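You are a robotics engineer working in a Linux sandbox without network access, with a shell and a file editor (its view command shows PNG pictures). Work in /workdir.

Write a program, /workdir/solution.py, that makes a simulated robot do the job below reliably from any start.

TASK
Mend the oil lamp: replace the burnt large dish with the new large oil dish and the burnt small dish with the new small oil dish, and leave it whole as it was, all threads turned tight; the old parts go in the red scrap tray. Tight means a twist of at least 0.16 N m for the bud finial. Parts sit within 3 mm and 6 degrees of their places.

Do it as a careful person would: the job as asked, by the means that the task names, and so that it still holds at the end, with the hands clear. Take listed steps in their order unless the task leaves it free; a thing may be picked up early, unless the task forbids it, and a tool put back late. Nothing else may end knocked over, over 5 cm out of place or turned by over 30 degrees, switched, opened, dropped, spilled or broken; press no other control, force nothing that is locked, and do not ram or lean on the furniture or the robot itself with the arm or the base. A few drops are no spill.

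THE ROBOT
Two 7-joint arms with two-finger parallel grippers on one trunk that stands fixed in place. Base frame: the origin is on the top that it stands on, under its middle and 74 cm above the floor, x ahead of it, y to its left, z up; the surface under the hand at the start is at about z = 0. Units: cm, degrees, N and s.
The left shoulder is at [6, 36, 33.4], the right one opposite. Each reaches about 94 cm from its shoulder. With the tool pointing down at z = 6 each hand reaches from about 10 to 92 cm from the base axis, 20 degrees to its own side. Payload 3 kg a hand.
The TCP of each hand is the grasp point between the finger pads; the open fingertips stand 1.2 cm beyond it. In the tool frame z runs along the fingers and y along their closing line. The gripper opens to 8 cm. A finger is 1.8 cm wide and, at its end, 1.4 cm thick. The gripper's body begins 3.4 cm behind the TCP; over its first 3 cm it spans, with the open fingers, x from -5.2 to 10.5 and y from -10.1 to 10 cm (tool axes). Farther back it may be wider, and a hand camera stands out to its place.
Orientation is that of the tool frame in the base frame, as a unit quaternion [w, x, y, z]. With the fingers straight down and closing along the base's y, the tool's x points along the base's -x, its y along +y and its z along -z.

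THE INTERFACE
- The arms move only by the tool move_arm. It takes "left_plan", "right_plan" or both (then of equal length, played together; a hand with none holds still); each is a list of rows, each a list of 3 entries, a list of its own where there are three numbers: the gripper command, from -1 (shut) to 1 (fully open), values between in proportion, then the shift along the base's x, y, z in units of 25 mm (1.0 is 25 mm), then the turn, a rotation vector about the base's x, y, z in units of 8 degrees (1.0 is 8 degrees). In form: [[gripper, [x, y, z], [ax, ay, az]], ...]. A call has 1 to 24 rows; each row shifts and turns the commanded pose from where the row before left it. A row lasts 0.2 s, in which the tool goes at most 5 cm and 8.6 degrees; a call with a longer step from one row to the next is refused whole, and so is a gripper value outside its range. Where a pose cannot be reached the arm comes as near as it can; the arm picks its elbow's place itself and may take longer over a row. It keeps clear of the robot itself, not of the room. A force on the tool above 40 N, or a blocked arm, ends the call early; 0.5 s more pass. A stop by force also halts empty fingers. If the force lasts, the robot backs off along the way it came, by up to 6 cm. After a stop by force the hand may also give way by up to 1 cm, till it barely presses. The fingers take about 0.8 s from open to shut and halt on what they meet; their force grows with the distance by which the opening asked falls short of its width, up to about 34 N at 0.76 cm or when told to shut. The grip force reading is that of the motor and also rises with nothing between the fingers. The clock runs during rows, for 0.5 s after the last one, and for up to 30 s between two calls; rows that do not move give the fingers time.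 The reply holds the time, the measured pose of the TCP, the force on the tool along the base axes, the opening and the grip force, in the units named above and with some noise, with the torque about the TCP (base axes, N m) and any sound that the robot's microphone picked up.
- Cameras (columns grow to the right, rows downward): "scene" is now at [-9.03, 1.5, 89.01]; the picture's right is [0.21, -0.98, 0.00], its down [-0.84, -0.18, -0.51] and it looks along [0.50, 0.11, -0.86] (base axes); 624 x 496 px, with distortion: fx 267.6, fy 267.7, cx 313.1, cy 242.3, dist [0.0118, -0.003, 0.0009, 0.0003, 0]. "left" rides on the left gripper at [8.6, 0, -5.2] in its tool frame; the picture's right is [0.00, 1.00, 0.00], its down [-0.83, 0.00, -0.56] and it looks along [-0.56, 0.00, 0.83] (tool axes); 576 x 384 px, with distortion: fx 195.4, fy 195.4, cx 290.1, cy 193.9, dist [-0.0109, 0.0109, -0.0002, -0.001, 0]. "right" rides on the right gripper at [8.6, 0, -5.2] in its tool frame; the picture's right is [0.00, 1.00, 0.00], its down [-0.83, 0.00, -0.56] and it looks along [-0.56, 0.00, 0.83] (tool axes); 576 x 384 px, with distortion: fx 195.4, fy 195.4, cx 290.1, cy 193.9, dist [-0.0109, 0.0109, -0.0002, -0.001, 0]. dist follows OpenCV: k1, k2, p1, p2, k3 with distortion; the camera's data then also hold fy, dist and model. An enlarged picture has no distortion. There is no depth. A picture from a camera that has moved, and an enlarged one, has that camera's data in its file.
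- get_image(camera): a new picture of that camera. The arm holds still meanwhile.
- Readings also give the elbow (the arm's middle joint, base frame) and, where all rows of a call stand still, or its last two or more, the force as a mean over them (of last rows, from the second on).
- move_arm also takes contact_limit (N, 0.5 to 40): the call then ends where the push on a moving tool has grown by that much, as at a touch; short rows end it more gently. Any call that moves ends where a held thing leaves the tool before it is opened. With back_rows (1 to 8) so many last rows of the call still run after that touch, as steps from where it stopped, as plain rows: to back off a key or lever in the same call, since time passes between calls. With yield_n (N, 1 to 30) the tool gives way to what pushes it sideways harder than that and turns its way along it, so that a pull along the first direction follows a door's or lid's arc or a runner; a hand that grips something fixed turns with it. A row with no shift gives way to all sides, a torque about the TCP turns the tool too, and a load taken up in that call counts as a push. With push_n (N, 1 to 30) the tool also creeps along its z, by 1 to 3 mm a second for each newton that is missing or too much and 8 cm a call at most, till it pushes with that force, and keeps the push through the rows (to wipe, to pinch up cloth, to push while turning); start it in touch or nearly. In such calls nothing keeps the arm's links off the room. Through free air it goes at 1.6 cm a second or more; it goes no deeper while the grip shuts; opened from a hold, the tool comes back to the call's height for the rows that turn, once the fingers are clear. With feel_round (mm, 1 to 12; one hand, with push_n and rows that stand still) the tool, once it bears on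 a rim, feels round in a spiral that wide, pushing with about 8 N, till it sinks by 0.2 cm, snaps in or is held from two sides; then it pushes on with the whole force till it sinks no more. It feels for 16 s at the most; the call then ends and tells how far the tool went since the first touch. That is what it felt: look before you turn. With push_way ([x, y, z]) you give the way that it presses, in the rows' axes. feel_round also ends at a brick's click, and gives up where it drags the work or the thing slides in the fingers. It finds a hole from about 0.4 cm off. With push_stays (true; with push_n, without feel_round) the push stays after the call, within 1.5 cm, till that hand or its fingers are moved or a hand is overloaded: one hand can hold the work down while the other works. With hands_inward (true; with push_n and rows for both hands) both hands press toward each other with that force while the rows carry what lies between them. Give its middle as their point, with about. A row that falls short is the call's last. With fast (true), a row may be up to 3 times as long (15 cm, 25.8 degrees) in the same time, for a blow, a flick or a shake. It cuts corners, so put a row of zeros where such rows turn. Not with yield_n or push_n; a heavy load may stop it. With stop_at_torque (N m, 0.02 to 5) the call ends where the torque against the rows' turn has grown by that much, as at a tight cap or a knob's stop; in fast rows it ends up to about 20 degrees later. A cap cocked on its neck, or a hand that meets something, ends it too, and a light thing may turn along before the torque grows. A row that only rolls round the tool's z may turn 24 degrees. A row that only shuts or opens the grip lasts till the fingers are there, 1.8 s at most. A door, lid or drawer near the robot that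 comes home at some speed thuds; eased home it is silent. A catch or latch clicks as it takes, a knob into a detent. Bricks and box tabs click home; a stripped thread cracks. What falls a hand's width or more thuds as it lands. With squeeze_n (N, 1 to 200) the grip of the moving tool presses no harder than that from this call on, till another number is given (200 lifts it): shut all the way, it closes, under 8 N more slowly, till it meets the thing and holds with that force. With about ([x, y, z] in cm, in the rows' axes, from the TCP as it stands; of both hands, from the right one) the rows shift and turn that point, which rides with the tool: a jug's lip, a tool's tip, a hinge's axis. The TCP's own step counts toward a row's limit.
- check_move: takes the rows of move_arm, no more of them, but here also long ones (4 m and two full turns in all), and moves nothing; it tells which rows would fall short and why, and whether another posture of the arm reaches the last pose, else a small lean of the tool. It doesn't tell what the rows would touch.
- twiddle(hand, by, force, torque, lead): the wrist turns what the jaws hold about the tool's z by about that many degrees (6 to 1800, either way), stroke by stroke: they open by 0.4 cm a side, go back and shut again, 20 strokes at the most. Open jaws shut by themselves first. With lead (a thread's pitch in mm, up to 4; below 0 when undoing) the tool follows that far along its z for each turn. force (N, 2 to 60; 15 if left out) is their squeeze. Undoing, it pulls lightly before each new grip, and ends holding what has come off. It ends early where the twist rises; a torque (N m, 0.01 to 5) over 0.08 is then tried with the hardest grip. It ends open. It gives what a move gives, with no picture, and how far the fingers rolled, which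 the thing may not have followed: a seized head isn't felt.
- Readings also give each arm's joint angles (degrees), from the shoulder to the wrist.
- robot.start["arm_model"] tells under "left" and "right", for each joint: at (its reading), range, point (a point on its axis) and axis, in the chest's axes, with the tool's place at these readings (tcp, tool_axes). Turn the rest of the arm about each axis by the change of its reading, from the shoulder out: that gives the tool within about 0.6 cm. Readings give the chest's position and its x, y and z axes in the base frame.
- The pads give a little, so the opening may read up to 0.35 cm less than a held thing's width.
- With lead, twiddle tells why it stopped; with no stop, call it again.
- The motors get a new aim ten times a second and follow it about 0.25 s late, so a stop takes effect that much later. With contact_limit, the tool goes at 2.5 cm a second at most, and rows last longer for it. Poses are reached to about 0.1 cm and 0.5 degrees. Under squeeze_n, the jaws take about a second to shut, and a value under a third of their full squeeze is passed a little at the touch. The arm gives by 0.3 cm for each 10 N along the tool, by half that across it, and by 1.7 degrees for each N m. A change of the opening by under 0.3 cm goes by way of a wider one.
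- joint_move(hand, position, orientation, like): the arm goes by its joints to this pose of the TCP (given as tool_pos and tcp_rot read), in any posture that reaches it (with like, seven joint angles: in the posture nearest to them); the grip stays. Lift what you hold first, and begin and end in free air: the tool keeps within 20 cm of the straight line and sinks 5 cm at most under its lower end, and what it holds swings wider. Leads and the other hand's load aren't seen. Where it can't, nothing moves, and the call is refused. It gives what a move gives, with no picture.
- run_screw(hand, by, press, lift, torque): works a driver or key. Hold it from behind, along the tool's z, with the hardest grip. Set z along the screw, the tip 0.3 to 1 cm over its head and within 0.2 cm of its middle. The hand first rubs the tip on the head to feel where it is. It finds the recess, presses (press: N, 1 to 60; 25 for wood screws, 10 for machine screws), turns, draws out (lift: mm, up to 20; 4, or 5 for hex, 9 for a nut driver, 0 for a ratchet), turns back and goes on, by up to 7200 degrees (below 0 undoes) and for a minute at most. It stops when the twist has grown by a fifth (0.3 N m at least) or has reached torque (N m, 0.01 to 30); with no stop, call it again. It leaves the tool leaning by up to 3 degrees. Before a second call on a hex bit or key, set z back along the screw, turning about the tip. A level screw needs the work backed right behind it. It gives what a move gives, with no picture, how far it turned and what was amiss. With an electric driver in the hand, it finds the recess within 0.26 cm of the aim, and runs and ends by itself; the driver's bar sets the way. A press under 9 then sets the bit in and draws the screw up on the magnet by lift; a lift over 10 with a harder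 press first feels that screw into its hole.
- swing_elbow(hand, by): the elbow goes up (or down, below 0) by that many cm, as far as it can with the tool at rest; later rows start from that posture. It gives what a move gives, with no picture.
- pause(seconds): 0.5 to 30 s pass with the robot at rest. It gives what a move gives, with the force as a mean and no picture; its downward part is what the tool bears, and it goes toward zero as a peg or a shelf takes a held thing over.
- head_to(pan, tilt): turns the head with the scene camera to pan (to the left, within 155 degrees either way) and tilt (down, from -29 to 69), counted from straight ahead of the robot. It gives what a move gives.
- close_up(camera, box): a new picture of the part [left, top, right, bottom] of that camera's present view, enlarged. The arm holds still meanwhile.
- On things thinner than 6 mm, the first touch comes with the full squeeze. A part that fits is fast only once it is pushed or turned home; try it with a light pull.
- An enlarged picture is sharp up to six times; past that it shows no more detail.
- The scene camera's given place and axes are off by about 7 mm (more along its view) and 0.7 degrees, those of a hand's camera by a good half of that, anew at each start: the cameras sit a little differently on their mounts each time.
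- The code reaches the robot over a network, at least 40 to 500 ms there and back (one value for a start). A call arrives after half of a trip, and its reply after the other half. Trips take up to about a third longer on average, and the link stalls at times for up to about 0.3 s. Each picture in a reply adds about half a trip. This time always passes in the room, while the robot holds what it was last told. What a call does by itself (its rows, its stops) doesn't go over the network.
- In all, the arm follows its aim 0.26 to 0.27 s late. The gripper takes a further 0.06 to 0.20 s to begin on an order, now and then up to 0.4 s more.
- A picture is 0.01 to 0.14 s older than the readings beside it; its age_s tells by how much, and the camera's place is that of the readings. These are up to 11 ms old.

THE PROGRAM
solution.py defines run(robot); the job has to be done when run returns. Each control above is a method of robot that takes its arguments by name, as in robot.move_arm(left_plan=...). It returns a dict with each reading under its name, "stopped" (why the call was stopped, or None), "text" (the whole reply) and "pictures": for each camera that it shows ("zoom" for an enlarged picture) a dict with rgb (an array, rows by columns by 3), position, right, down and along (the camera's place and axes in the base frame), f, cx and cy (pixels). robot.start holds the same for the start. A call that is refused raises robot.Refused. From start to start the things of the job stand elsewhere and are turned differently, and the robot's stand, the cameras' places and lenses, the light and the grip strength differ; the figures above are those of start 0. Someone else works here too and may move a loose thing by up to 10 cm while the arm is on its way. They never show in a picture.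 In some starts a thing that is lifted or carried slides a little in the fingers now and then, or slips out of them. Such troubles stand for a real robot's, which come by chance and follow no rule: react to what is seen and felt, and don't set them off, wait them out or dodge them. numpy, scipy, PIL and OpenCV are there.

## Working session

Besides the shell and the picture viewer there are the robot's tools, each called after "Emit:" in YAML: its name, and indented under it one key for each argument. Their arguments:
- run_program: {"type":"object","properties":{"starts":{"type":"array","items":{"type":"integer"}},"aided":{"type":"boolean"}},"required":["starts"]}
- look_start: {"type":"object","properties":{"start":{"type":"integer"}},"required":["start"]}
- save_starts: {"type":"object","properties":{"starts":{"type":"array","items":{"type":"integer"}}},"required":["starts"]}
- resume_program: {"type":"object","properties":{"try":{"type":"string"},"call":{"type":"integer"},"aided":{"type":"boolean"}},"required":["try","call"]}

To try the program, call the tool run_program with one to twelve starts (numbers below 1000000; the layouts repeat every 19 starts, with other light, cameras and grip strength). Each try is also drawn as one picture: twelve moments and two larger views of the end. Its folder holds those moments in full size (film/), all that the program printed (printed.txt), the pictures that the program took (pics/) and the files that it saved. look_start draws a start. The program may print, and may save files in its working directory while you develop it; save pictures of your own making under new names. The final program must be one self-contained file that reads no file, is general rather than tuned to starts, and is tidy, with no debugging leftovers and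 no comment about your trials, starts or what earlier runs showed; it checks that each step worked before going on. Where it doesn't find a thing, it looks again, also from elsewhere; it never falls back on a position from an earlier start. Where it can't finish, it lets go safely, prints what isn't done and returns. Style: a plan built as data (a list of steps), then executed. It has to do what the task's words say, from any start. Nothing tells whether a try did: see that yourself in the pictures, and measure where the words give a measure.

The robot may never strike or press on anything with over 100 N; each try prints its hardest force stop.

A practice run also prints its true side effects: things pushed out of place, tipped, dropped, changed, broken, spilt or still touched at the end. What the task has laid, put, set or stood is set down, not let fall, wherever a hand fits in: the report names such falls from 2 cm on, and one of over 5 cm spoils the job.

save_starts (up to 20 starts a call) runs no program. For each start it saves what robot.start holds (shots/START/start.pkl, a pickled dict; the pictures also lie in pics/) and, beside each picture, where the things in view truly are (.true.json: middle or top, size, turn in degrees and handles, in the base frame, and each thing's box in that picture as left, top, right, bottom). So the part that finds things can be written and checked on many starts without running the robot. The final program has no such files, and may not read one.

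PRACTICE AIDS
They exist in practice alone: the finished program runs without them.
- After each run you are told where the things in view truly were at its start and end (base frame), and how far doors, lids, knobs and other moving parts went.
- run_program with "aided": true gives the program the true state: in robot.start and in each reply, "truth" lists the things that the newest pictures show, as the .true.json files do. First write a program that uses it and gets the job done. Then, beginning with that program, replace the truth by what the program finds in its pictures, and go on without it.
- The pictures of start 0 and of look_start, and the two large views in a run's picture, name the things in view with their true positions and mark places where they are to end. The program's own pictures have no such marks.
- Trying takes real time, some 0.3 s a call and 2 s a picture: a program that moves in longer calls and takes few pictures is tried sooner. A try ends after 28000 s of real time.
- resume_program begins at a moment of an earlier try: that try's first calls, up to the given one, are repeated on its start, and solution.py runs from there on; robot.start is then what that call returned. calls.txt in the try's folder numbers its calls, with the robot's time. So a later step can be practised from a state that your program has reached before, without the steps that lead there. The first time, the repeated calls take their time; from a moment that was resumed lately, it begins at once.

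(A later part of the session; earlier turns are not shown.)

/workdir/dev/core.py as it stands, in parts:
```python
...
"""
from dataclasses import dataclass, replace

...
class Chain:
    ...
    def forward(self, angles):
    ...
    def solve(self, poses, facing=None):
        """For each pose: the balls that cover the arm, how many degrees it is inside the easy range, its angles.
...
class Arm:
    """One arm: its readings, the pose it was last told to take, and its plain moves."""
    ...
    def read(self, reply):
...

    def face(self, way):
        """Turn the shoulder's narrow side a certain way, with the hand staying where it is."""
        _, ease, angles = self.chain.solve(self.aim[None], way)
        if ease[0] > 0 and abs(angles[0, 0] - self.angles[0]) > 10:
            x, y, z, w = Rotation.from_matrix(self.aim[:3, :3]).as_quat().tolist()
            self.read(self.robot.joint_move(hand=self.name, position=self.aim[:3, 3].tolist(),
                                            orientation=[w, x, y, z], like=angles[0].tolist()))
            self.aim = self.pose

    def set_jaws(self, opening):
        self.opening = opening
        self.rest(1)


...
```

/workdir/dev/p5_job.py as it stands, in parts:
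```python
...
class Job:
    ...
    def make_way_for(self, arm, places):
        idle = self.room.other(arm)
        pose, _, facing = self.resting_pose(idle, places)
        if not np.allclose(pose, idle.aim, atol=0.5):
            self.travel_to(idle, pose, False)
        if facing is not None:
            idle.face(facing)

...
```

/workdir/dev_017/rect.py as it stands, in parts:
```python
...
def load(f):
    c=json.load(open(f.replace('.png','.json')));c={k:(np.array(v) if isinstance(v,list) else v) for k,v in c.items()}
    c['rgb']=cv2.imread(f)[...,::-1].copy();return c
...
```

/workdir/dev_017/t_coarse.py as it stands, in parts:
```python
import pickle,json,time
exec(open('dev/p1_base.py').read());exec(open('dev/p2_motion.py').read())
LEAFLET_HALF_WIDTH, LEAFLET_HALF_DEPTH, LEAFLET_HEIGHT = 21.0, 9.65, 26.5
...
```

```bash
cd /workdir && grep -n -A28 "== fit the new small dish" runs/022_start1/log.txt | cut -c1-220; grep -n "spot " runs/022_start1/log.txt | head; echo; grep -n -A60 "== fit the new small dish" runs/022_start10/log.txt | cut -c1-200 | head -90
```

```text
105:== fit the new small dish 442.2 350.3
106-new small dish right lamp None 1.47
107-   camera right [ 0.09  0.02 -0.04] [ 0.18 -0.46  0.07] [0.84, 0.9, 0.83, 0.84]
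108-   v52 stem lamp sup 0.84 0.90 err [-0.06  0.01  0.  ] lean 0.0/0
109-Trouble: the right hand did not arrive: out of reach
110-new small dish right table [ 36. -54.   0.] 0.47
111-Trouble: the right hand did not arrive: out of reach
112-new small dish right table [ 36. -54.   0.] 0.13
113-Trouble: the right hand did not arrive: out of reach
114-new small dish right lamp None 0.01
115-Trouble: the right hand did not arrive: out of reach
116-new small dish right lamp None 0.0
117-Trouble: the right hand did not arrive: out of reach
118-new small dish right lamp None 0.0
119-Trouble: the right hand did not arrive: out of reach
120-new small dish right lamp None 0.0
121-Trouble: the right hand did not arrive: out of reach
122-new small dish right lamp None 0.0
123-Trouble: the right hand did not arrive: out of reach
124-Not done: fit the new small dish; screw the finial on tight; check the tray and draw the hands back
5:   spot leaflet 0.96 [64.4   0.93] 47
6:   spot tray 0.9 [ 57.36 -35.68] 136
7:   spot lamp 0.9 [ 38.87 -12.73] 0
8:   spot new large dish 1.0 [22.47  3.89] 0
9:   spot new small dish 1.0 [ 7.48 20.52] 0

111:== fit the new small dish 541.4 391.1
112-new small dish right lamp None 1.86
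113-Trouble: the right hand did not arrive: out of reach
114-new small dish left lamp None 0.75
115-   v54 new small dish table sup 0.85 0.85 err [ 0.   -0.06 -0.  ] lean 0.0/0
116-   at grip F [ 0.2  0.1 -0.2] w 1.25 
117-   v55 new small dish hand sup 0.80 0.80 err [ 0.02 -0.12  0.01] lean 2.3/2
118-   v56 stem lamp sup 0.84 0.91 err [ 0.02 -0.06  0.  ] lean 0.0/0
119-   v57 new small dish hand sup 0.86 0.86 err [0.05 0.02 0.07] lean 0.4/0
120-   v58 new small dish hand sup 0.80 0.80 err [0.04 0.01 0.05] lean 0.5/0
121-   STOP left 604.0 stopped in row 3 (left hand): the force on the tool changed by as much as was asked; the commanded pose now lies on the row's line, as far along as the tool got []
122-   lower 0.56 F [ 0.   0.8 -0.4] w 0.31 : the force on the tool changed 
123-   STOP left 607.1 stopped in row 4 (left hand): the force on the tool changed by as much as was asked; the commanded pose now lies on the row's line, as far along as the tool got []
124-   lower 0.49 F [-0.6  0.4 -1. ] w 0.31 : the force on the tool changed 
125-   lower -0.09 F [ 0.3  0.2 -0.9] w 0.31 
126-   STOP left 613.6 stopped in row 5 (left hand): the force on the tool changed by as much as was asked; the commanded pose now lies on the row's line, as far along as the tool got []
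127-   lower 0.35 F [0.9 1.1 0.7] w 0.31 : the force on the tool changed 
128-   v59 new small dish lamp sup 0.83 0.87 err [ 0.02 -0.07  0.  ] lean 0.0/0
129-== screw the finial on tight 617.1 574.9
130-finial left lamp None 3.0
131-Trouble: the left hand did not arrive: out of reach
132-finial left lamp None 1.0
133-Trouble: the left hand did not arrive: out of reach
134-finial right table [39. -3.  0.] 2.43
135-   v60 finial table sup 0.66 0.66 err [ 0.04 -0.05  0.  ] lean 0.0/0
136-   at grip F [-0.3 -0.3  0.6] w 3.58 
137-   v61 finial hand sup 0.81 0.81 err [ 0.09 -0.03 -0.08] lean 0.1/0
138-   v62 finial hand sup 0.82 0.82 err [ 0.13 -0.06 -0.07] lean 0.3/0
139-   STOP right 664.7 stopped in row 14 (right hand): the force on the tool changed by as much as was asked; the commanded pose now lies on the row's line, as far along as the tool got []
140-   lower 0.23 F [-0.2  0.1 -0.2] w 2.4 d): the force on the tool change
141-   v63 finial table sup 0.69 0.69 err [ 0.06 -0.06  0.  ] lean 0.0/0
142-finial left lamp None 1.48
143-   v64 finial table sup 0.88 0.88 err [ 0.06 -0.02  0.  ] lean 0.0/0
144-   at grip F [ 0.3 -0.3  0.9] w 3.57 
145-   v65 finial hand sup 0.89 0.89 err [0.05 0.02 0.02] lean 0.5/0
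146-Trouble: the left hand did not arrive: out of reach
147-Trouble: the left hand did not arrive: out of reach
148-   STOP left 702.7 stopped in row 16 (left hand): the force on the tool changed by as much as was asked; the commanded pose now lies on the row's line, as far along as the tool got []
149-   lower 2.19 F [-0.4  0.9  0.8] w 2.46 ): the force on the tool changed
150-   STOP left 705.5 stopped in row 2 (left hand): the force on the tool changed by as much as was asked; the commanded pose now lies on the row's line, as far along as the tool got []
151-   lower 2.19 F [-1.4  0.3  0.6] w 2.46 : the force on the tool changed 
152-   STOP left 708.5 stopped in row 2 (left hand): the force on the tool changed by as much as was asked; the commanded pose now lies on the row's line, as far along as the tool got []
153-   lower 2.19 F [-0.5  0.6 -0.1] w 2.46 : the force on the tool changed 
154-   lead 1.0 [ 42.4 -15.2] last [ 41.91 -15.03   2.86]
155-   FIND v66 finial n 578 sup 0.85 [ 41.87 -15.03   2.88] err [-0.03 -0.03 -0.02] lean 0.2/0
156-finial right table [39. -3.  0.] 2.45
157-   v70 finial table sup 0.70 0.70 err [ 0.   -0.02  0.  ] lean 0.0/0
158-   at grip F [ 0.  -0.4 -0.6] w 3.63 
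159-   v71 finial hand sup 0.77 0.77 err [ 0.03 -0.05 -0.08] lean 0.2/0
160-   v72 finial hand sup 0.80 0.80 err [ 0.12  0.02 -0.19] lean 0.3/0 BIG
161-   STOP right 790.9 stopped in row 13 (right hand): the force on the tool changed by as much as was asked; the commanded pose now lies on the row's line, as far along as the tool got []
162-   lower 0.23 F [ 0.5 -0.5  0.4] w 2.42 d): the force on the tool change
163-   v73 finial table sup 0.71 0.71 err [0.11 0.01 0.  ] lean 0.0/0
164-finial left lamp None 1.48
165-   camera left [-0.03 -0.01 -0.02] [ 0.01  0.08 -0.04] [0.89, 0.86, 0.85, 0.9]
166-   v74 new small dish lamp sup 0.89 0.90 err [ 0.04 -0.04  0.  ] lean 0.0/0
167-   v78 finial table sup 0.87 0.87 err [0.08 0.02 0.  ] lean 0.0/0
168-   at grip F [-0.2 -0.3 -0.4] w 3.56 
169-   v79 finial hand sup 0.90 0.90 err [-0.    0.02  0.01] lean 0.5/0
170-   v80 new small dish lamp sup 0.79 0.87 err [ 0.07 -0.06  0.  ] lean 0.0/0
171-   v81 finial hand sup 0.91 0.91 err [ 0.01 -0.02 -0.01] lean 0.1/0
```

```bash
cd /workdir && cat dev/x_dev.py dev/x_tail.py dev/x_drop.py; ls runs/022_start1 | head -5; ls runs/022_start1/*.txt; tail -5 runs/022_start1/calls.txt | cut -c1-400
```

```text
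import pickle
np.set_printoptions(suppress=True,precision=2,linewidth=200)
NAMES={'foot':'oil lamp foot','stem':'lamp stem','finial':'bud finial','new large dish':'large oil dish','new small dish':'small oil dish','burnt large dish':'burnt large dish','burnt small dish':'burnt small dish'}
COUNT=[0]
def truth(r): return {t['name']:t for t in r.get('truth') or []}
def hub(t):
    k=.33 if 'large' in t['name'] else .22 if 'small' in t['name'] else 0
    c=np.array(t['centre'])-ring(k,0,t['yaw']-90);c[2]=t['foot_top_z'][0];return upright(c,t['yaw']-90)
def show(A,tag='',st=None): print('  ',tag,'F',A.force.round(1),'w',A.width,(st or '')[28:60])
def dump(eye,reply,name,view):
    COUNT[0]+=1;view.number=COUNT[0];view.truth=truth(reply)
    pickle.dump(dict(hand=eye.arm.name,tool=view.tool,width=view.opening,error=eye.error,truth=view.truth,pic=reply['pictures'][name],parts=[]),open(f'v{COUNT[0]:03d}.pkl','wb'))
def versus(view,p):
    t=view.truth.get(NAMES[p.name])
    if not t: return f'at {p.pose[:3,3]} lean {lean(p.pose):.1f} yaw {bearing(p.pose[:3,0])%72:.0f}'
    c=np.array([*hub(t)[:2,3],t['centre'][2]])
    return f"err {p.middle()-c} lean {lean(p.pose):.1f}/{t['tilt']}"+' BIG'*int(length(p.middle()-c)>.17)
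def report(view,parts,scene):
    p=parts[-1]
    pickle.dump([(q.name,q.place,q.pose) for q in parts],open(f'f{view.number:03d}.pkl','wb'))
    print(f'   v{view.number} {p.name} {p.place} sup {support([view],parts,scene):.2f} {support([view],[p],scene):.2f}',versus(view,p))
def report_tray(view,old,new,before,score):
    t=view.truth.get('red scrap tray');c=t['centre'][:2] if t else old[:2,3];y=t['yaw'] if t else bearing(old[:3,0])
    print('   tray',before,old[:2,3]-c,round(wrap(bearing(old[:3,0])-y,180)),'->',round(score,2),new[:2,3]-c,round(wrap(bearing(new[:3,0])-y,180)))
def dump_find(views,guess,known,places):
    pickle.dump(dict(views=[v.number for v in views],guess=(guess.name,guess.pose),known=[(q.name,q.place,q.pose) for q in known],places=places),open(f'find{views[0].number:03d}.pkl','wb'))
    print(f'   FIND v{views[0].number} {guess.name} n {len(places)} sup {support(views,[guess],known+[guess]):.2f}',guess.middle(),versus(max(views,key=lambda v:NAMES[guess.name] in v.truth),guess))

_run=run
def run(robot):
    import contextlib,traceback
    with open('log.txt','w',buffering=1) as f, contextlib.redirect_stdout(f):
        try: _run(robot)
        except Exception: traceback.print_exc(file=f)
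    L=open('log.txt').read().strip().split('\n')
    print(sum(l.startswith('Trouble') for l in L),'troubles /',L[-1][:90])

DROPS={298.4: [('finial', 0, 12), ('stem', 1, -12)], 324.1: [('stem', 0, 2), ('finial', 1, -4)], 285.8: [('finial', 0, 2), ('stem', 0, 12)], 312.3: [('stem', 1, 0), ('finial', 1, 0)], 263.7: [('new large dish', 1, -4), ('new small dish', 1, -5)], 260.8: [('burnt small dish', 0, 3), ('burnt large dish', 0, 6)]}
_travel=Job.travel_to
def travel_to(self,arm,goal,insist=True):
    D=DROPS.get(round(self.robot.start['pictures']['scene']['f'],1),[])
    if arm.load and self.foot.pose is not None:
        home=length(goal[:2,3]-self.foot.pose[:2,3])<8
        for d in D:
            if d[0]==arm.load.name and d[1]==home:
                D.remove(d);way=self.room.route(arm,goal);P=np.array([(p@arm.hold)[:2,3] for p in way])
                k=np.argmax(length(P-P[0])>=d[2]) if d[2]>=0 else np.argmax(length(P-P[-1])<=-d[2])
                print('   FORCED DROP',d)
                if k: arm.follow(way[:k+1])
                arm.set_jaws(arm.width+2.5);arm.rest(3);arm.set_jaws(0)
                break
    _travel(self,arm,goal,insist)
Job.travel_to=travel_to
calls.txt
f003.pkl
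f007.pkl
f008.pkl
f013.pkl
runs/022_start1/calls.txt
runs/022_start1/log.txt
runs/022_start1/printed.txt
267 584.4 s move_arm
268 603.0 s move_arm
269 622.6 s move_arm
270 627.3 s move_arm
271 628.8 s move_arm
```

```bash
cd /workdir && tail -45 runs/022_start1/calls.txt | tr '\n' ';'; echo; awk '$2>535 && $2<720' runs/022_start10/calls.txt | tr '\n' ';'; echo; grep -n "out of reach" -r runs/01[5-9]*/log.txt | cut -c1-120 | head -20
```

```text
227 416.2 s close_up;228 419.0 s move_arm;229 419.1 s close_up;230 420.6 s move_arm;231 422.5 s move_arm;232 423.7 s move_arm;233 425.4 s move_arm;234 425.5 s close_up;235 428.0 s move_arm;236 428.1 s close_up;237 428.6 s close_up;238 428.9 s close_up;239 430.2 s move_arm;240 431.3 s move_arm;241 432.3 s move_arm;242 434.1 s move_arm;243 438.7 s move_arm;244 439.9 s move_arm;245 442.2 s move_arm;246 442.3 s close_up;247 446.4 s move_arm;248 450.5 s move_arm;249 451.3 s move_arm;250 451.4 s close_up;251 454.0 s move_arm;252 454.8 s move_arm;253 454.9 s close_up;254 459.4 s move_arm;255 460.3 s move_arm;256 460.4 s close_up;257 463.3 s move_arm;258 464.3 s move_arm;259 464.4 s close_up;260 468.4 s joint_move;261 472.4 s move_arm;262 475.1 s move_arm;263 497.6 s move_arm;264 518.6 s move_arm;265 541.2 s move_arm;266 563.7 s move_arm;267 584.4 s move_arm;268 603.0 s move_arm;269 622.6 s move_arm;270 627.3 s move_arm;271 628.8 s move_arm;
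250 537.5 s move_arm;251 538.8 s move_arm;252 541.4 s move_arm;253 541.8 s close_up;254 548.6 s move_arm;255 552.0 s move_arm;256 559.1 s joint_move;257 565.0 s move_arm;258 567.1 s move_arm;259 570.1 s move_arm;260 574.9 s move_arm;261 580.9 s move_arm;262 583.5 s move_arm;263 584.0 s close_up;264 586.0 s move_arm;265 588.1 s move_arm;266 589.5 s move_arm;267 590.8 s move_arm;268 592.2 s move_arm;269 594.1 s move_arm;270 594.5 s close_up;271 598.8 s move_arm;272 599.2 s close_up;273 600.1 s close_up;274 600.8 s close_up;275 602.5 s move_arm;276 604.0 s move_arm;277 605.5 s move_arm;278 607.1 s move_arm;279 608.7 s move_arm;280 609.8 s move_arm;281 611.7 s move_arm;282 613.6 s move_arm;283 615.0 s move_arm;284 617.1 s move_arm;285 617.7 s close_up;286 620.5 s move_arm;287 623.4 s move_arm;288 624.9 s move_arm;289 643.9 s move_arm;290 648.1 s move_arm;291 648.5 s close_up;292 650.5 s move_arm;293 652.7 s move_arm;294 654.0 s move_arm;295 655.9 s move_arm;296 656.3 s close_up;297 659.1 s move_arm;298 659.5 s close_up;299 661.0 s move_arm;300 664.7 s move_arm;301 666.0 s move_arm;302 668.2 s move_arm;303 668.5 s close_up;304 673.3 s move_arm;305 677.3 s move_arm;306 677.7 s close_up;307 679.6 s move_arm;308 681.7 s move_arm;309 683.0 s move_arm;310 684.6 s move_arm;311 686.5 s move_arm;312 686.9 s close_up;313 689.6 s move_arm;314 692.2 s move_arm;315 698.6 s move_arm;316 702.7 s move_arm;317 704.2 s move_arm;318 705.5 s move_arm;319 707.1 s move_arm;320 708.5 s move_arm;321 709.8 s move_arm;322 712.0 s move_arm;323 716.5 s move_arm;324 718.2 s move_arm;325 718.6 s get_image;
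```

View /workdir/runs/022_start1/film.png

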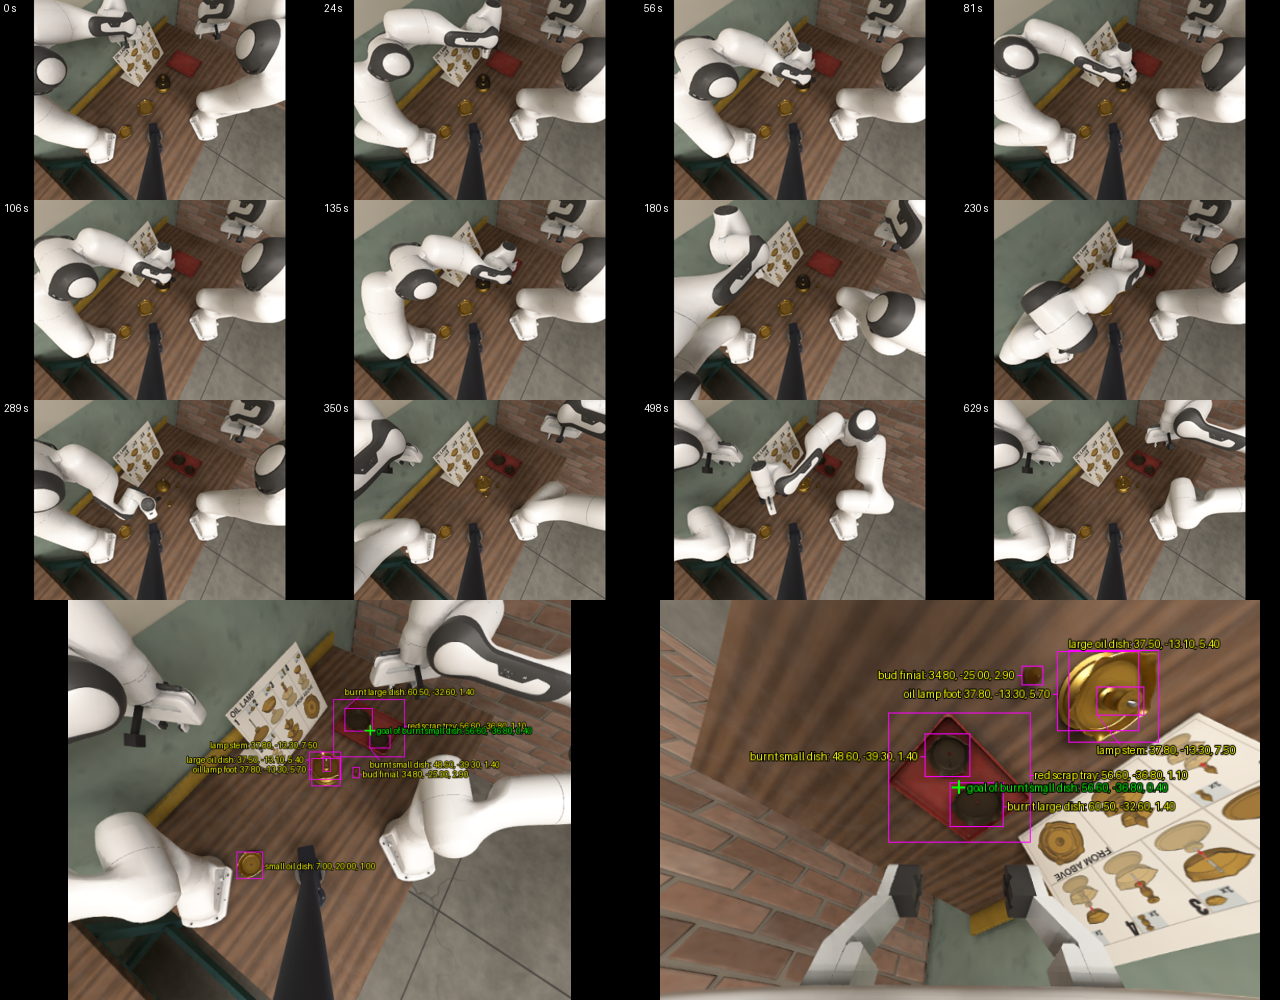

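```bash
cd /workdir && cat > solution.py <<'E'
def run(robot):
    s=robot.start
    print(s['text'][:2500])
E
```

```text
(no output)
```

Emit:
resume_program:
  try: "022_start1"
  call: 262

```text
start 1: the program ran to its end; ended at 475 s after 0 calls; force stops 0; side effects: none; picture: runs/023_start1/film.png
truly, at the start (base frame, cm): oil lamp foot middle [37.8, -13.3, 5.7], turned -52.0 degrees; large oil dish middle [22.0, 3.3, 1.0], turned 88.0 degrees; lamp stem middle [37.8, -13.3, 7.5], turned -52.0 degrees; small oil dish middle [7.0, 20.0, 1.0], turned 108.0 degrees; bud finial middle [37.8, -13.3, 13.5], turned -52.0 degrees; burnt large dish middle [37.6, -13.5, 5.4], turned -52.0 degrees; burnt small dish middle [37.6, -13.4, 11.3], turned -52.0 degrees; scrap top [56.6, -36.8, 0.4], turned -45.0 degrees; leaflet middle [63.0, -0.1, 13.3], turned -42.0 degrees; red scrap tray middle [56.6, -36.8, 1.1], turned -45.0 degrees
truly, at the end (base frame, cm): oil lamp foot middle [37.8, -13.3, 5.7], turned -52.0 degrees; large oil dish middle [37.5, -13.1, 5.4], turned -124.0 degrees; lamp stem middle [37.8, -13.3, 7.5], turned 92.0 degrees; small oil dish middle [7.0, 20.0, 1.0], turned 108.0 degrees; bud finial middle [34.8, -25.0, 2.9], turned -156.0 degrees; burnt large dish middle [60.5, -32.6, 1.4], turned -144.0 degrees; burnt small dish middle [48.6, -39.3, 1.4], turned -8.0 degrees; scrap top [56.6, -36.8, 0.4], turned -45.0 degrees; leaflet middle [63.0, -0.1, 13.3], turned -42.0 degrees
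clock: 475.1
left_tool_pos: [35.1, 25.41, 41.97]
left_tcp_rot: [0.002, 0.172, 0.985, 0.0]
left_wrist_force: [-0.2, 0.6, -0.4]
left_moment: [0.02, 0.01, 0.04]
left_grip_width: 4.21
left_gripper_force: 0.1
left_joint angles: [64.4, -56.1, -30.8, 144.8, -25.3, 87.2, 27.4]
left_elbow: [0.21, 57.81, 56.94]
right_tool_pos: [21.5, 11.51, 20.8]
right_tcp_rot: [0.031, 0.785, -0.604, -0.132]
right_wrist_force: [0.4, 0.4, 1.1]
right_moment: [0.01, 0.01, 0.01]
right_grip_width: 1.35
right_gripper_force: 0.0
right_joint angles: [163.0, -79.6, -85.4, 131.1, -68.6, 75.1, 7.6]
right_elbow: [37.93, -37.19, 39.81]
right joints allow a turn about the tool's z of: [140.0, -210.0]
chest position: [0.01, 0.01, 33.4]
chest axes: [[1.0, 0.0, 0.0], [0.0, 1.0, 0.0], [0.0, 0.0, 1.0]]
head pan, tilt: [-10.9, 65.9]
```

Emit:
resume_program:
  try: "022_start10"
  call: 287

```text
start 10: the program ran to its end; ended at 626 s after 0 calls; force stops 0; side effects: none; picture: runs/024_start10/film.png
truly, at the start (base frame, cm): oil lamp foot middle [19.3, -10.0, 5.7], turned -85.0 degrees; large oil dish middle [18.4, 11.6, 1.0], turned -69.0 degrees; small oil dish middle [29.6, 35.1, 1.0], turned -119.0 degrees; bud finial middle [19.3, -10.0, 13.5], turned -85.0 degrees; burnt large dish middle [19.0, -10.0, 5.4], turned -85.0 degrees; burnt small dish middle [19.0, -10.0, 11.3], turned -85.0 degrees; scrap top [34.0, -36.0, 0.4], turned -90.0 degrees; leaflet middle [61.6, 0.6, 13.3], turned -73.0 degrees; red scrap tray middle [34.0, -36.0, 1.1], turned -90.0 degrees
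truly, at the end (base frame, cm): oil lamp foot middle [19.3, -10.0, 5.7], turned -85.0 degrees; large oil dish middle [18.9, -10.0, 5.4], turned -84.0 degrees; small oil dish middle [18.9, -10.1, 11.3], turned -84.0 degrees; bud finial middle [41.9, -15.0, 2.9], turned -175.0 degrees; burnt large dish middle [39.8, -36.3, 1.4], turned 114.0 degrees; burnt small dish middle [26.9, -36.2, 1.4], turned 6.0 degrees; scrap top [34.0, -36.0, 0.4], turned -90.0 degrees; red scrap tray middle [34.0, -36.0, 1.1], turned -90.0 degrees; leaflet middle [61.6, 0.6, 13.3], turned -73.0 degrees
clock: 625.5
left_tool_pos: [33.39, -12.19, 20.01]
left_tcp_rot: [-0.059, 0.577, 0.811, -0.079]
left_wrist_force: [-0.6, 0.1, -0.5]
left_moment: [0.04, 0.01, -0.03]
left_grip_width: 3.61
left_gripper_force: 0.1
left_joint angles: [163.5, -81.4, -86.3, 117.4, -70.8, 83.8, 29.6]
left_elbow: [38.17, 37.02, 38.65]
right_tool_pos: [39.53, -48.22, 36.3]
right_tcp_rot: [0.0, 0.169, 0.986, 0.0]
right_wrist_force: [-0.5, -0.4, -0.7]
right_moment: [-0.03, 0.02, 0.01]
right_grip_width: 1.29
right_gripper_force: 0.1
right_joint angles: [62.2, -80.8, -53.5, 141.9, -54.7, 103.7, 51.0]
right_elbow: [-2.32, -65.8, 43.16]
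left joints allow a turn about the tool's z of: [230.0, -90.0]
chest position: [-0.0, -0.0, 33.41]
chest axes: [[1.0, 0.0, 0.0], [0.0, 1.0, 0.0], [0.0, 0.0, 1.0]]
head pan, tilt: [3.9, 65.5]
```

```bash
cd /workdir && python3 - <<'E'
import re
p='dev/p2_motion.py';s=open(p).read()
a=s.index('    def face(self, way):');b=s.index('    def set_jaws')
s=s[:a]+'''    def take_posture(self, facing=None):
        """With the hand staying where it is, bring the elbow up, or make the shoulder face a certain way."""
        _, ease, angles = self.chain.solve(self.aim[None], facing)
        change = np.abs(angles[0] - self.angles)[:6].max()
        if ease[0] < 0 or change < (20 if facing is None else 10):
            return
        x, y, z, w = Rotation.from_matrix(self.aim[:3, :3]).as_quat().tolist()
        print('   posture', self.name, self.clock, self.aim[:3, 3].round(), self.angles.round(), '->', angles[0].round(), facing)  # DEV
        with suppress(self.robot.Refused):
            for like in np.linspace(self.angles, angles[0], int(change / 30) + 2)[1:]:
                before = self.angles  # DEV
                self.read(self.robot.joint_move(hand=self.name, position=self.aim[:3, 3].tolist(),
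                                                orientation=[w, x, y, z], like=like.tolist()))
                print('      ', self.clock, self.angles.round(), 'bulge', (self.chain.forward((before + self.angles)[None] / 2)[2][0, :3, 3] - self.pose[:3, 3]).round(1))  # DEV
        self.aim = self.pose

'''+s[b:]
open(p,'w').write(s)
p='dev/p1_base.py';s=open(p).read()
s=s.replace("from dataclasses import","from contextlib import suppress\nfrom dataclasses import")
open(p,'w').write(s)
p='dev/p5_job.py';s=open(p).read()
s=s.replace("idle.face(facing)","idle.take_posture(facing)")
open(p,'w').write(s)
E
./build.sh; cat dev/core.py dev/x_dev.py > solution.py; cat >> solution.py <<'E'

def run(robot):
    for n in ('left','right'):
        a=Arm(robot,n)
        a.take_posture()
        print(a.pose[:3,3],a.angles)
E
```

```text
(no output)
```

Emit:
resume_program:
  try: "022_start1"
  call: 262

```text
start 1: the program ran to its end; ended at 485 s after 6 calls; force stops 0; side effects: none; picture: runs/025_start1/film.png
truly, at the start (base frame, cm): oil lamp foot middle [37.8, -13.3, 5.7], turned -52.0 degrees; large oil dish middle [22.0, 3.3, 1.0], turned 88.0 degrees; lamp stem middle [37.8, -13.3, 7.5], turned -52.0 degrees; small oil dish middle [7.0, 20.0, 1.0], turned 108.0 degrees; bud finial middle [37.8, -13.3, 13.5], turned -52.0 degrees; burnt large dish middle [37.6, -13.5, 5.4], turned -52.0 degrees; burnt small dish middle [37.6, -13.4, 11.3], turned -52.0 degrees; scrap top [56.6, -36.8, 0.4], turned -45.0 degrees; leaflet middle [63.0, -0.1, 13.3], turned -42.0 degrees; red scrap tray middle [56.6, -36.8, 1.1], turned -45.0 degrees
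truly, at the end (base frame, cm): oil lamp foot middle [37.8, -13.3, 5.7], turned -52.0 degrees; large oil dish middle [37.5, -13.1, 5.4], turned -124.0 degrees; lamp stem middle [37.8, -13.3, 7.5], turned 92.0 degrees; small oil dish middle [7.0, 20.0, 1.0], turned 108.0 degrees; bud finial middle [34.8, -25.0, 2.9], turned -156.0 degrees; burnt large dish middle [60.5, -32.6, 1.4], turned -144.0 degrees; burnt small dish middle [48.6, -39.3, 1.4], turned -8.0 degrees; scrap top [56.6, -36.8, 0.4], turned -45.0 degrees; leaflet middle [63.0, -0.1, 13.3], turned -42.0 degrees
   posture left 475.1 [35. 25. 42.] [ 64. -56. -31. 145. -25.  87.  27.] -> [ 20. -46.   0. 146.  -0.  80.   0.] None
       476.5 [ 44. -49. -18. 146. -13.  82.  14.] bulge [-0.2  0.1  0.3]
       478.0 [ 20. -46.   0. 146.   0.  80.  -0.] bulge [-0.2  0.1  0.4]
[35.05 25.45 41.97] [ 19.5 -46.4   0.3 146.3   0.3  79.8  -0.2]
   posture right 475.1 [22. 12. 21.] [163. -80. -85. 131. -69.  75.   8.] -> [ 68.   2.   0. 136.  23.  43. -54.] None
       479.2 [162. -69. -88. 132. -61.  67.   4.] bulge [-0.1 -0.   0. ]
       482.6 [ 80.   3. -12. 136.  24.  43. -54.] bulge [ 2.7 -2.6 19. ]
       483.6 [ 80.   2. -12. 136.  23.  43. -54.] bulge [-0.  0.  0.]
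       484.9 [ 80.   3. -12. 136.  23.  43. -54.] bulge [0. 0. 0.]
[21.53 11.53 20.81] [ 80.4   2.6 -11.9 135.9  23.4  43.3 -53.8]
```

Emit:
resume_program:
  try: "022_start10"
  call: 287

```text
start 10: the program ran to its end; ended at 639 s after 7 calls; force stops 0; side effects: none; picture: runs/026_start10/film.png
truly, at the start (base frame, cm): oil lamp foot middle [19.3, -10.0, 5.7], turned -85.0 degrees; large oil dish middle [18.4, 11.6, 1.0], turned -69.0 degrees; small oil dish middle [29.6, 35.1, 1.0], turned -119.0 degrees; bud finial middle [19.3, -10.0, 13.5], turned -85.0 degrees; burnt large dish middle [19.0, -10.0, 5.4], turned -85.0 degrees; burnt small dish middle [19.0, -10.0, 11.3], turned -85.0 degrees; scrap top [34.0, -36.0, 0.4], turned -90.0 degrees; leaflet middle [61.6, 0.6, 13.3], turned -73.0 degrees; red scrap tray middle [34.0, -36.0, 1.1], turned -90.0 degrees
truly, at the end (base frame, cm): oil lamp foot middle [19.3, -10.0, 5.7], turned -85.0 degrees; large oil dish middle [18.9, -10.0, 5.4], turned -84.0 degrees; lamp stem middle [19.2, -10.0, 7.5], turned -122.0 degrees; small oil dish middle [18.9, -10.1, 11.3], turned -84.0 degrees; bud finial middle [41.9, -15.0, 2.9], turned -175.0 degrees; burnt large dish middle [39.8, -36.3, 1.4], turned 114.0 degrees; burnt small dish middle [26.9, -36.2, 1.4], turned 6.0 degrees; scrap top [34.0, -36.0, 0.4], turned -90.0 degrees; red scrap tray middle [34.0, -36.0, 1.1], turned -90.0 degrees; leaflet middle [61.6, 0.6, 13.3], turned -73.0 degrees
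   posture left 625.5 [ 33. -12.  20.] [164. -81. -86. 117. -71.  84.  30.] -> [ 58.  12.   0. 123.  15.  49. -23.] None
       626.9 [163. -72. -90. 118. -64.  76.  27.] bulge [-0.1  0.   0.1]
       631.0 [ 64.  12.  -6. 123.  16.  48. -24.] bulge [ 1.8  5.1 28.3]
       632.2 [ 64.  12.  -6. 123.  16.  48. -24.] bulge [-0.  0. -0.]
       633.4 [ 60.  12.  -2. 123.  15.  48. -24.] bulge [-0. -0.  0.]
[ 33.39 -12.21  19.99] [ 59.7  12.3  -1.8 123.   15.2  48.2 -23.5]
   posture right 625.5 [ 40. -48.  36.] [ 62. -81. -54. 142. -55. 104.  51.] -> [-20. -36.   0. 148.  -0.  68.  -1.] None
       635.3 [ 37. -54. -46. 145. -36.  81.  32.] bulge [-0.6  0.2  1.2]
       637.2 [ 12. -40. -27. 147. -18.  71.  16.] bulge [-0.3 -0.   0.9]
       639.2 [-20. -36.  -0. 148.  -0.  68.  -1.] bulge [-0.3  0.1  0.8]
[ 39.51 -48.24  36.33] [-19.5 -35.9  -0.5 148.   -0.3  67.8  -0.6]
```

```bash
cd /workdir && grep -n -B22 -A8 "STOP left 224.5" runs/022_start13/log.txt | cut -c1-170;  grep -n "spot " runs/022_start13/log.txt; awk '$2>195 && $2<235' runs/022_start13/calls.txt | tr '\n' ';'; cat > solution.py <<'E'
def run(robot):
    s=robot.start
    print(s['stopped'],[(k,s[k]) for k in s if 'angles' in k or 'elbow' in k or 'tool_pos' in k or 'rot' in k])
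E
```

```text
31-   v10 finial table sup 0.81 0.81 err [0.07 0.02 0.  ] lean 0.0/0
32-== put the burnt small dish in the tray 150.8 8.0
33-burnt small dish right tray None 3.0
34-   v11 burnt small dish lamp sup 0.78 0.71 err [0.07 0.05 0.  ] lean 0.0/0
35-   at grip F [0.3 0.5 0.8] w 1.29 
36-   v12 burnt small dish hand sup 0.80 0.80 err [ 0.01  0.03 -0.04] lean 1.9/2
37-   tray 0.7742561983471075 [-0.94  1.09] 0 -> 0.85 [0.11 0.11] 0
38-   v14 burnt small dish hand sup 0.76 0.76 err [ 0.06  0.08 -0.1 ] lean 1.9/0
39-   STOP right 179.0 stopped in row 10 (right hand): the force on the tool changed by as much as was asked; the commanded pose now lies on the row's line, as far along 
40-   lower 0.38 F [ 0.8 -0.2  0.5] w 0.32 d): the force on the tool change
41-   v15 burnt small dish tray sup 0.80 0.80 err [0.08 0.06 0.  ] lean 0.0/0
42-== stand the stem aside 156.6 182.1
43-stem left table None 3.0
44-   v16 stem lamp sup 0.88 0.91 err [ 0.11 -0.01  0.  ] lean 0.0/0
45-   at grip F [-0.3  0.6  0.2] w 4.23 
46-   v17 stem hand sup 0.93 0.93 err [ 0.03 -0.05  0.03] lean 0.3/0
47-   v18 stem hand sup 0.92 0.92 err [ 0.01 -0.06 -0.07] lean 0.3/0
48-   STOP left 215.8 stopped in row 14 (left hand): the force on the tool changed by as much as was asked; the commanded pose now lies on the row's line, as far along as
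49-   lower 0.35 F [ 0.3  0.6 -2. ] w 2.71 ): the force on the tool changed
50-   v19 stem table sup 0.94 0.94 err [ 0.04 -0.01  0.  ] lean 0.0/0
51-== put the burnt large dish in the tray 218.8 189.5
52-burnt large dish right tray None 3.0
53:   STOP left 224.5 stopped in row 12 (left hand): the arm was blocked; the commanded pose is now the measured one []
54-Trouble: the left hand did not arrive: stopped in row 12 (left hand): the arm was blocked; the commanded pose is now the measured one
55-burnt large dish right tray None 3.0
56-   STOP left 229.9 stopped in row 4 (left hand): the arm was blocked (forearm on something outside); the commanded pose is now the measured one []
57-Trouble: the left hand did not arrive: stopped in row 4 (left hand): the arm was blocked (forearm on something outside); the commanded pose is now the measured one
58-burnt large dish right tray None 3.0
59-   v20 burnt large dish lamp sup 0.85 0.78 err [ 0.03 -0.02  0.  ] lean 0.0/0
60-   at grip F [-0.2  0.  -0.8] w 1.33 
61-   STOP right 248.4 stopped in row 9 (right hand): the held thing left the tool; the commanded pose is now the measured one []
5:   spot leaflet 0.95 [56.79  5.21] 44
6:   spot tray 0.91 [ 56.84 -35.83] 135
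7:   spot lamp 0.93 [ 41. -10.] 0
8:   spot new large dish 1.0 [ 21.36 -15.49] 0
9:   spot new small dish 1.0 [17.76 12.32] 0
102 195.7 s move_arm;103 197.6 s move_arm;104 198.7 s move_arm;105 199.8 s move_arm;106 201.0 s move_arm;107 202.1 s move_arm;108 204.0 s move_arm;109 206.5 s move_arm;110 206.7 s close_up;111 210.8 s move_arm;112 211.1 s close_up;113 212.3 s move_arm;114 215.8 s move_arm;115 216.9 s move_arm;116 218.8 s move_arm;117 219.0 s close_up;118 224.5 s move_arm;119 229.9 s move_arm;120 232.5 s move_arm;
```

View /workdir/runs/022_start13/film.png

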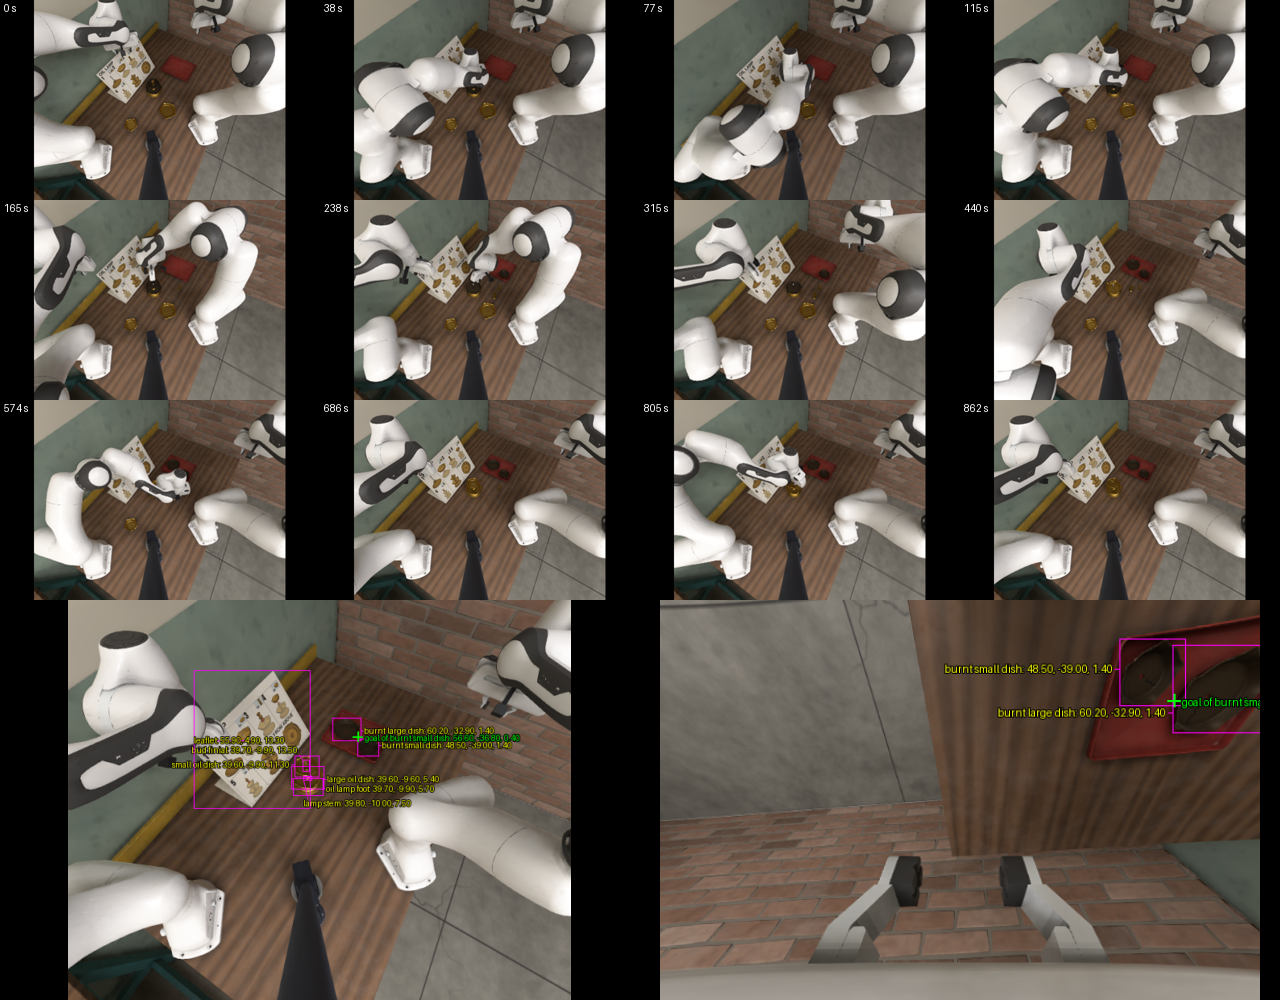

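Emit:
resume_program:
  try: "022_start13"
  call: 117

```text
start 13: the program ran to its end; ended at 219 s after 0 calls; force stops 0; side effects: none; picture: runs/027_start13/film.png
truly, at the start (base frame, cm): oil lamp foot middle [39.7, -9.9, 5.7], turned -14.0 degrees; large oil dish middle [20.0, -15.8, 1.0], turned -46.0 degrees; lamp stem middle [39.7, -9.9, 7.5], turned -14.0 degrees; small oil dish middle [16.7, 12.2, 1.0], turned -98.0 degrees; bud finial middle [39.7, -9.9, 13.5], turned -14.0 degrees; burnt large dish middle [39.6, -10.2, 5.4], turned -14.0 degrees; burnt small dish middle [39.7, -10.1, 11.3], turned -14.0 degrees; scrap top [56.6, -36.8, 0.4], turned -45.0 degrees; leaflet middle [55.9, 4.9, 13.3], turned -46.0 degrees; red scrap tray middle [56.6, -36.8, 1.1], turned -45.0 degrees
truly, at the end (base frame, cm): oil lamp foot middle [39.7, -9.9, 5.7], turned -14.0 degrees; large oil dish middle [20.0, -15.8, 1.0], turned -46.0 degrees; lamp stem middle [30.1, -24.0, 2.8], turned -74.0 degrees; small oil dish middle [16.7, 12.2, 1.0], turned -98.0 degrees; bud finial middle [36.0, -30.1, 2.9], turned -140.0 degrees; burnt large dish middle [39.7, -10.2, 5.4], turned -14.0 degrees; burnt small dish middle [48.5, -39.0, 1.4], turned 5.0 degrees; scrap top [56.6, -36.8, 0.4], turned -45.0 degrees; red scrap tray middle [56.6, -36.8, 1.1], turned -45.0 degrees; leaflet middle [55.9, 4.9, 13.3], turned -46.0 degrees
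None [('left_tool_pos', [30.04, -24.12, 8.89]), ('left_tcp_rot', [0.001, 0.646, 0.763, 0.004]), ('left_joint angles', [24.2, 51.8, 50.6, 101.3, -50.5, 52.7, 17.0]), ('left_elbow', [28.98, 18.57, 48.52]), ('right_tool_pos', [45.47, -50.44, 36.0]), ('right_tcp_rot', [-0.003, 0.174, 0.985, -0.001]), ('right_joint angles', [-14.5, -23.4, -5.0, 138.6, -2.4, 65.0, 1.9]), ('right_elbow', [1.02, -35.46, 65.84])]
```

Emit:
resume_program:
  try: "022_start13"
  call: 118

```text
start 13: the program ran to its end; ended at 225 s after 0 calls; force stops 0; side effects: none; picture: runs/028_start13/film.png
truly, at the start (base frame, cm): oil lamp foot middle [39.7, -9.9, 5.7], turned -14.0 degrees; large oil dish middle [20.0, -15.8, 1.0], turned -46.0 degrees; lamp stem middle [39.7, -9.9, 7.5], turned -14.0 degrees; small oil dish middle [16.7, 12.2, 1.0], turned -98.0 degrees; bud finial middle [39.7, -9.9, 13.5], turned -14.0 degrees; burnt large dish middle [39.6, -10.2, 5.4], turned -14.0 degrees; burnt small dish middle [39.7, -10.1, 11.3], turned -14.0 degrees; scrap top [56.6, -36.8, 0.4], turned -45.0 degrees; leaflet middle [55.9, 4.9, 13.3], turned -46.0 degrees; red scrap tray middle [56.6, -36.8, 1.1], turned -45.0 degrees
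truly, at the end (base frame, cm): oil lamp foot middle [39.7, -9.9, 5.7], turned -14.0 degrees; large oil dish middle [20.0, -15.8, 1.0], turned -46.0 degrees; lamp stem middle [30.1, -24.0, 2.8], turned -74.0 degrees; small oil dish middle [16.7, 12.2, 1.0], turned -98.0 degrees; bud finial middle [36.0, -30.1, 2.9], turned -140.0 degrees; burnt large dish middle [39.7, -10.2, 5.4], turned -14.0 degrees; burnt small dish middle [48.5, -39.0, 1.4], turned 5.0 degrees; scrap top [56.6, -36.8, 0.4], turned -45.0 degrees; leaflet middle [55.9, 4.9, 13.3], turned -46.0 degrees; red scrap tray middle [56.6, -36.8, 1.1], turned -45.0 degrees
stopped in row 12 (left hand): the arm was blocked; the commanded pose is now the measured one [('left_tool_pos', [33.14, 7.27, 31.37]), ('left_tcp_rot', [0.005, 0.43, 0.903, 0.002]), ('left_joint angles', [-76.9, 41.9, 128.6, 145.8, -34.9, 67.3, 24.2]), ('left_elbow', [16.22, 51.4, 60.45]), ('right_tool_pos', [45.48, -50.41, 35.98]), ('right_tcp_rot', [-0.003, 0.174, 0.985, -0.001]), ('right_joint angles', [-14.5, -23.4, -5.0, 138.6, -2.4, 65.0, 2.0]), ('right_elbow', [0.96, -35.48, 65.55])]
```

```bash
cd /workdir && cat > solution.py <<'E'
def run(robot):
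    s=robot.start
    print(s['clock'],[(s[k]) for k in s if k.startswith('left') and ('angles' in k or 'elbow' in k or 'tool_pos' in k)])
E
grep -n "undo\|== " runs/022_start13/log.txt | head -14 | cut -c1-100; head -70 runs/022_start13/calls.txt | tr '\n' ';'; python3 - <<'E'
import pickle
s=pickle.load(open('/workdir/shots/13/start.pkl','rb'))
print(s['arm_model']['left']['range'],s['arm_model']['right']['range'])
E
```

```text
1:== see how the hand cameras sit 0.0 0.0
4:== find the lamp, the new dishes and the tray 1.0 2.3
12:== unscrew the finial 28.5 8.0
15:   undo 0.00 F [-2.2 -0.4 -3. ] w 2.43 
16:   undo 0.08 F [-1.3  0.3  0.7] w 2.45 
17:   undo 0.15 F [ 2.5  0.2 -5.4] w 2.43 
18:   undo 0.23 F [-3.   0.6 -0.7] w 2.38 
19:   undo 0.30 F [-6.7  4.5  0.3] w 2.44 
20:   undo 0.38 F [-3.5 -1.8 -4.1] w 2.41 
21:   undo 0.45 F [-4.6  1.7 -0.7] w 2.42 
23:   undo 0.53 F [-6.7  2.9  2.8] w 2.45 
25:   undo 0.60 F [ 0.3  0.4 -2.5] w 2.43 
27:== stand the finial aside 138.5 8.0
32:== put the burnt small dish in the tray 150.8 8.0
1 1.0 s move_arm;2 1.2 s get_image;3 2.3 s move_arm;4 2.5 s get_image;5 6.1 s move_arm;6 8.0 s move_arm;7 8.2 s get_image;8 13.3 s move_arm;9 14.3 s move_arm;10 14.5 s close_up;11 17.2 s move_arm;12 18.1 s move_arm;13 18.3 s close_up;14 23.8 s move_arm;15 24.7 s move_arm;16 24.9 s close_up;17 27.6 s move_arm;18 28.5 s move_arm;19 28.8 s close_up;20 33.0 s move_arm;21 33.2 s close_up;22 34.7 s move_arm;23 37.2 s move_arm;24 38.2 s move_arm;25 39.5 s move_arm;26 40.7 s move_arm;27 42.1 s move_arm;28 45.7 s move_arm;29 47.5 s move_arm;30 50.7 s move_arm;31 51.8 s move_arm;32 53.1 s move_arm;33 56.7 s move_arm;34 57.8 s move_arm;35 60.9 s move_arm;36 62.1 s move_arm;37 65.8 s move_arm;38 67.8 s move_arm;39 70.9 s move_arm;40 72.0 s move_arm;41 73.4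 s move_arm;42 76.9 s move_arm;43 78.6 s move_arm;44 81.7 s move_arm;45 82.9 s move_arm;46 86.4 s move_arm;47 88.0 s move_arm;48 91.1 s move_arm;49 92.2 s move_arm;50 93.4 s move_arm;51 97.0 s move_arm;52 98.5 s move_arm;53 101.7 s move_arm;54 103.0 s move_arm;55 106.5 s move_arm;56 107.9 s move_arm;57 108.9 s move_arm;58 111.4 s move_arm;59 114.6 s move_arm;60 115.7 s move_arm;61 116.8 s move_arm;62 117.9 s move_arm;63 121.5 s move_arm;64 122.7 s move_arm;65 123.6 s move_arm;66 125.7 s move_arm;67 128.8 s move_arm;68 129.9 s move_arm;69 131.3 s move_arm;70 134.8 s move_arm;[[-164.0, 164.0], [-99.0, 99.0], [-164.0, 164.0], [6.0, 174.0], [-164.0, 164.0], [-33.0, 179.0], [-209.0, 119.0]] [[-164.0, 164.0], [-99.0, 99.0], [-164.0, 164.0], [6.0, 174.0], [-164.0, 164.0], [-33.0, 179.0], [-209.0, 119.0]]
```

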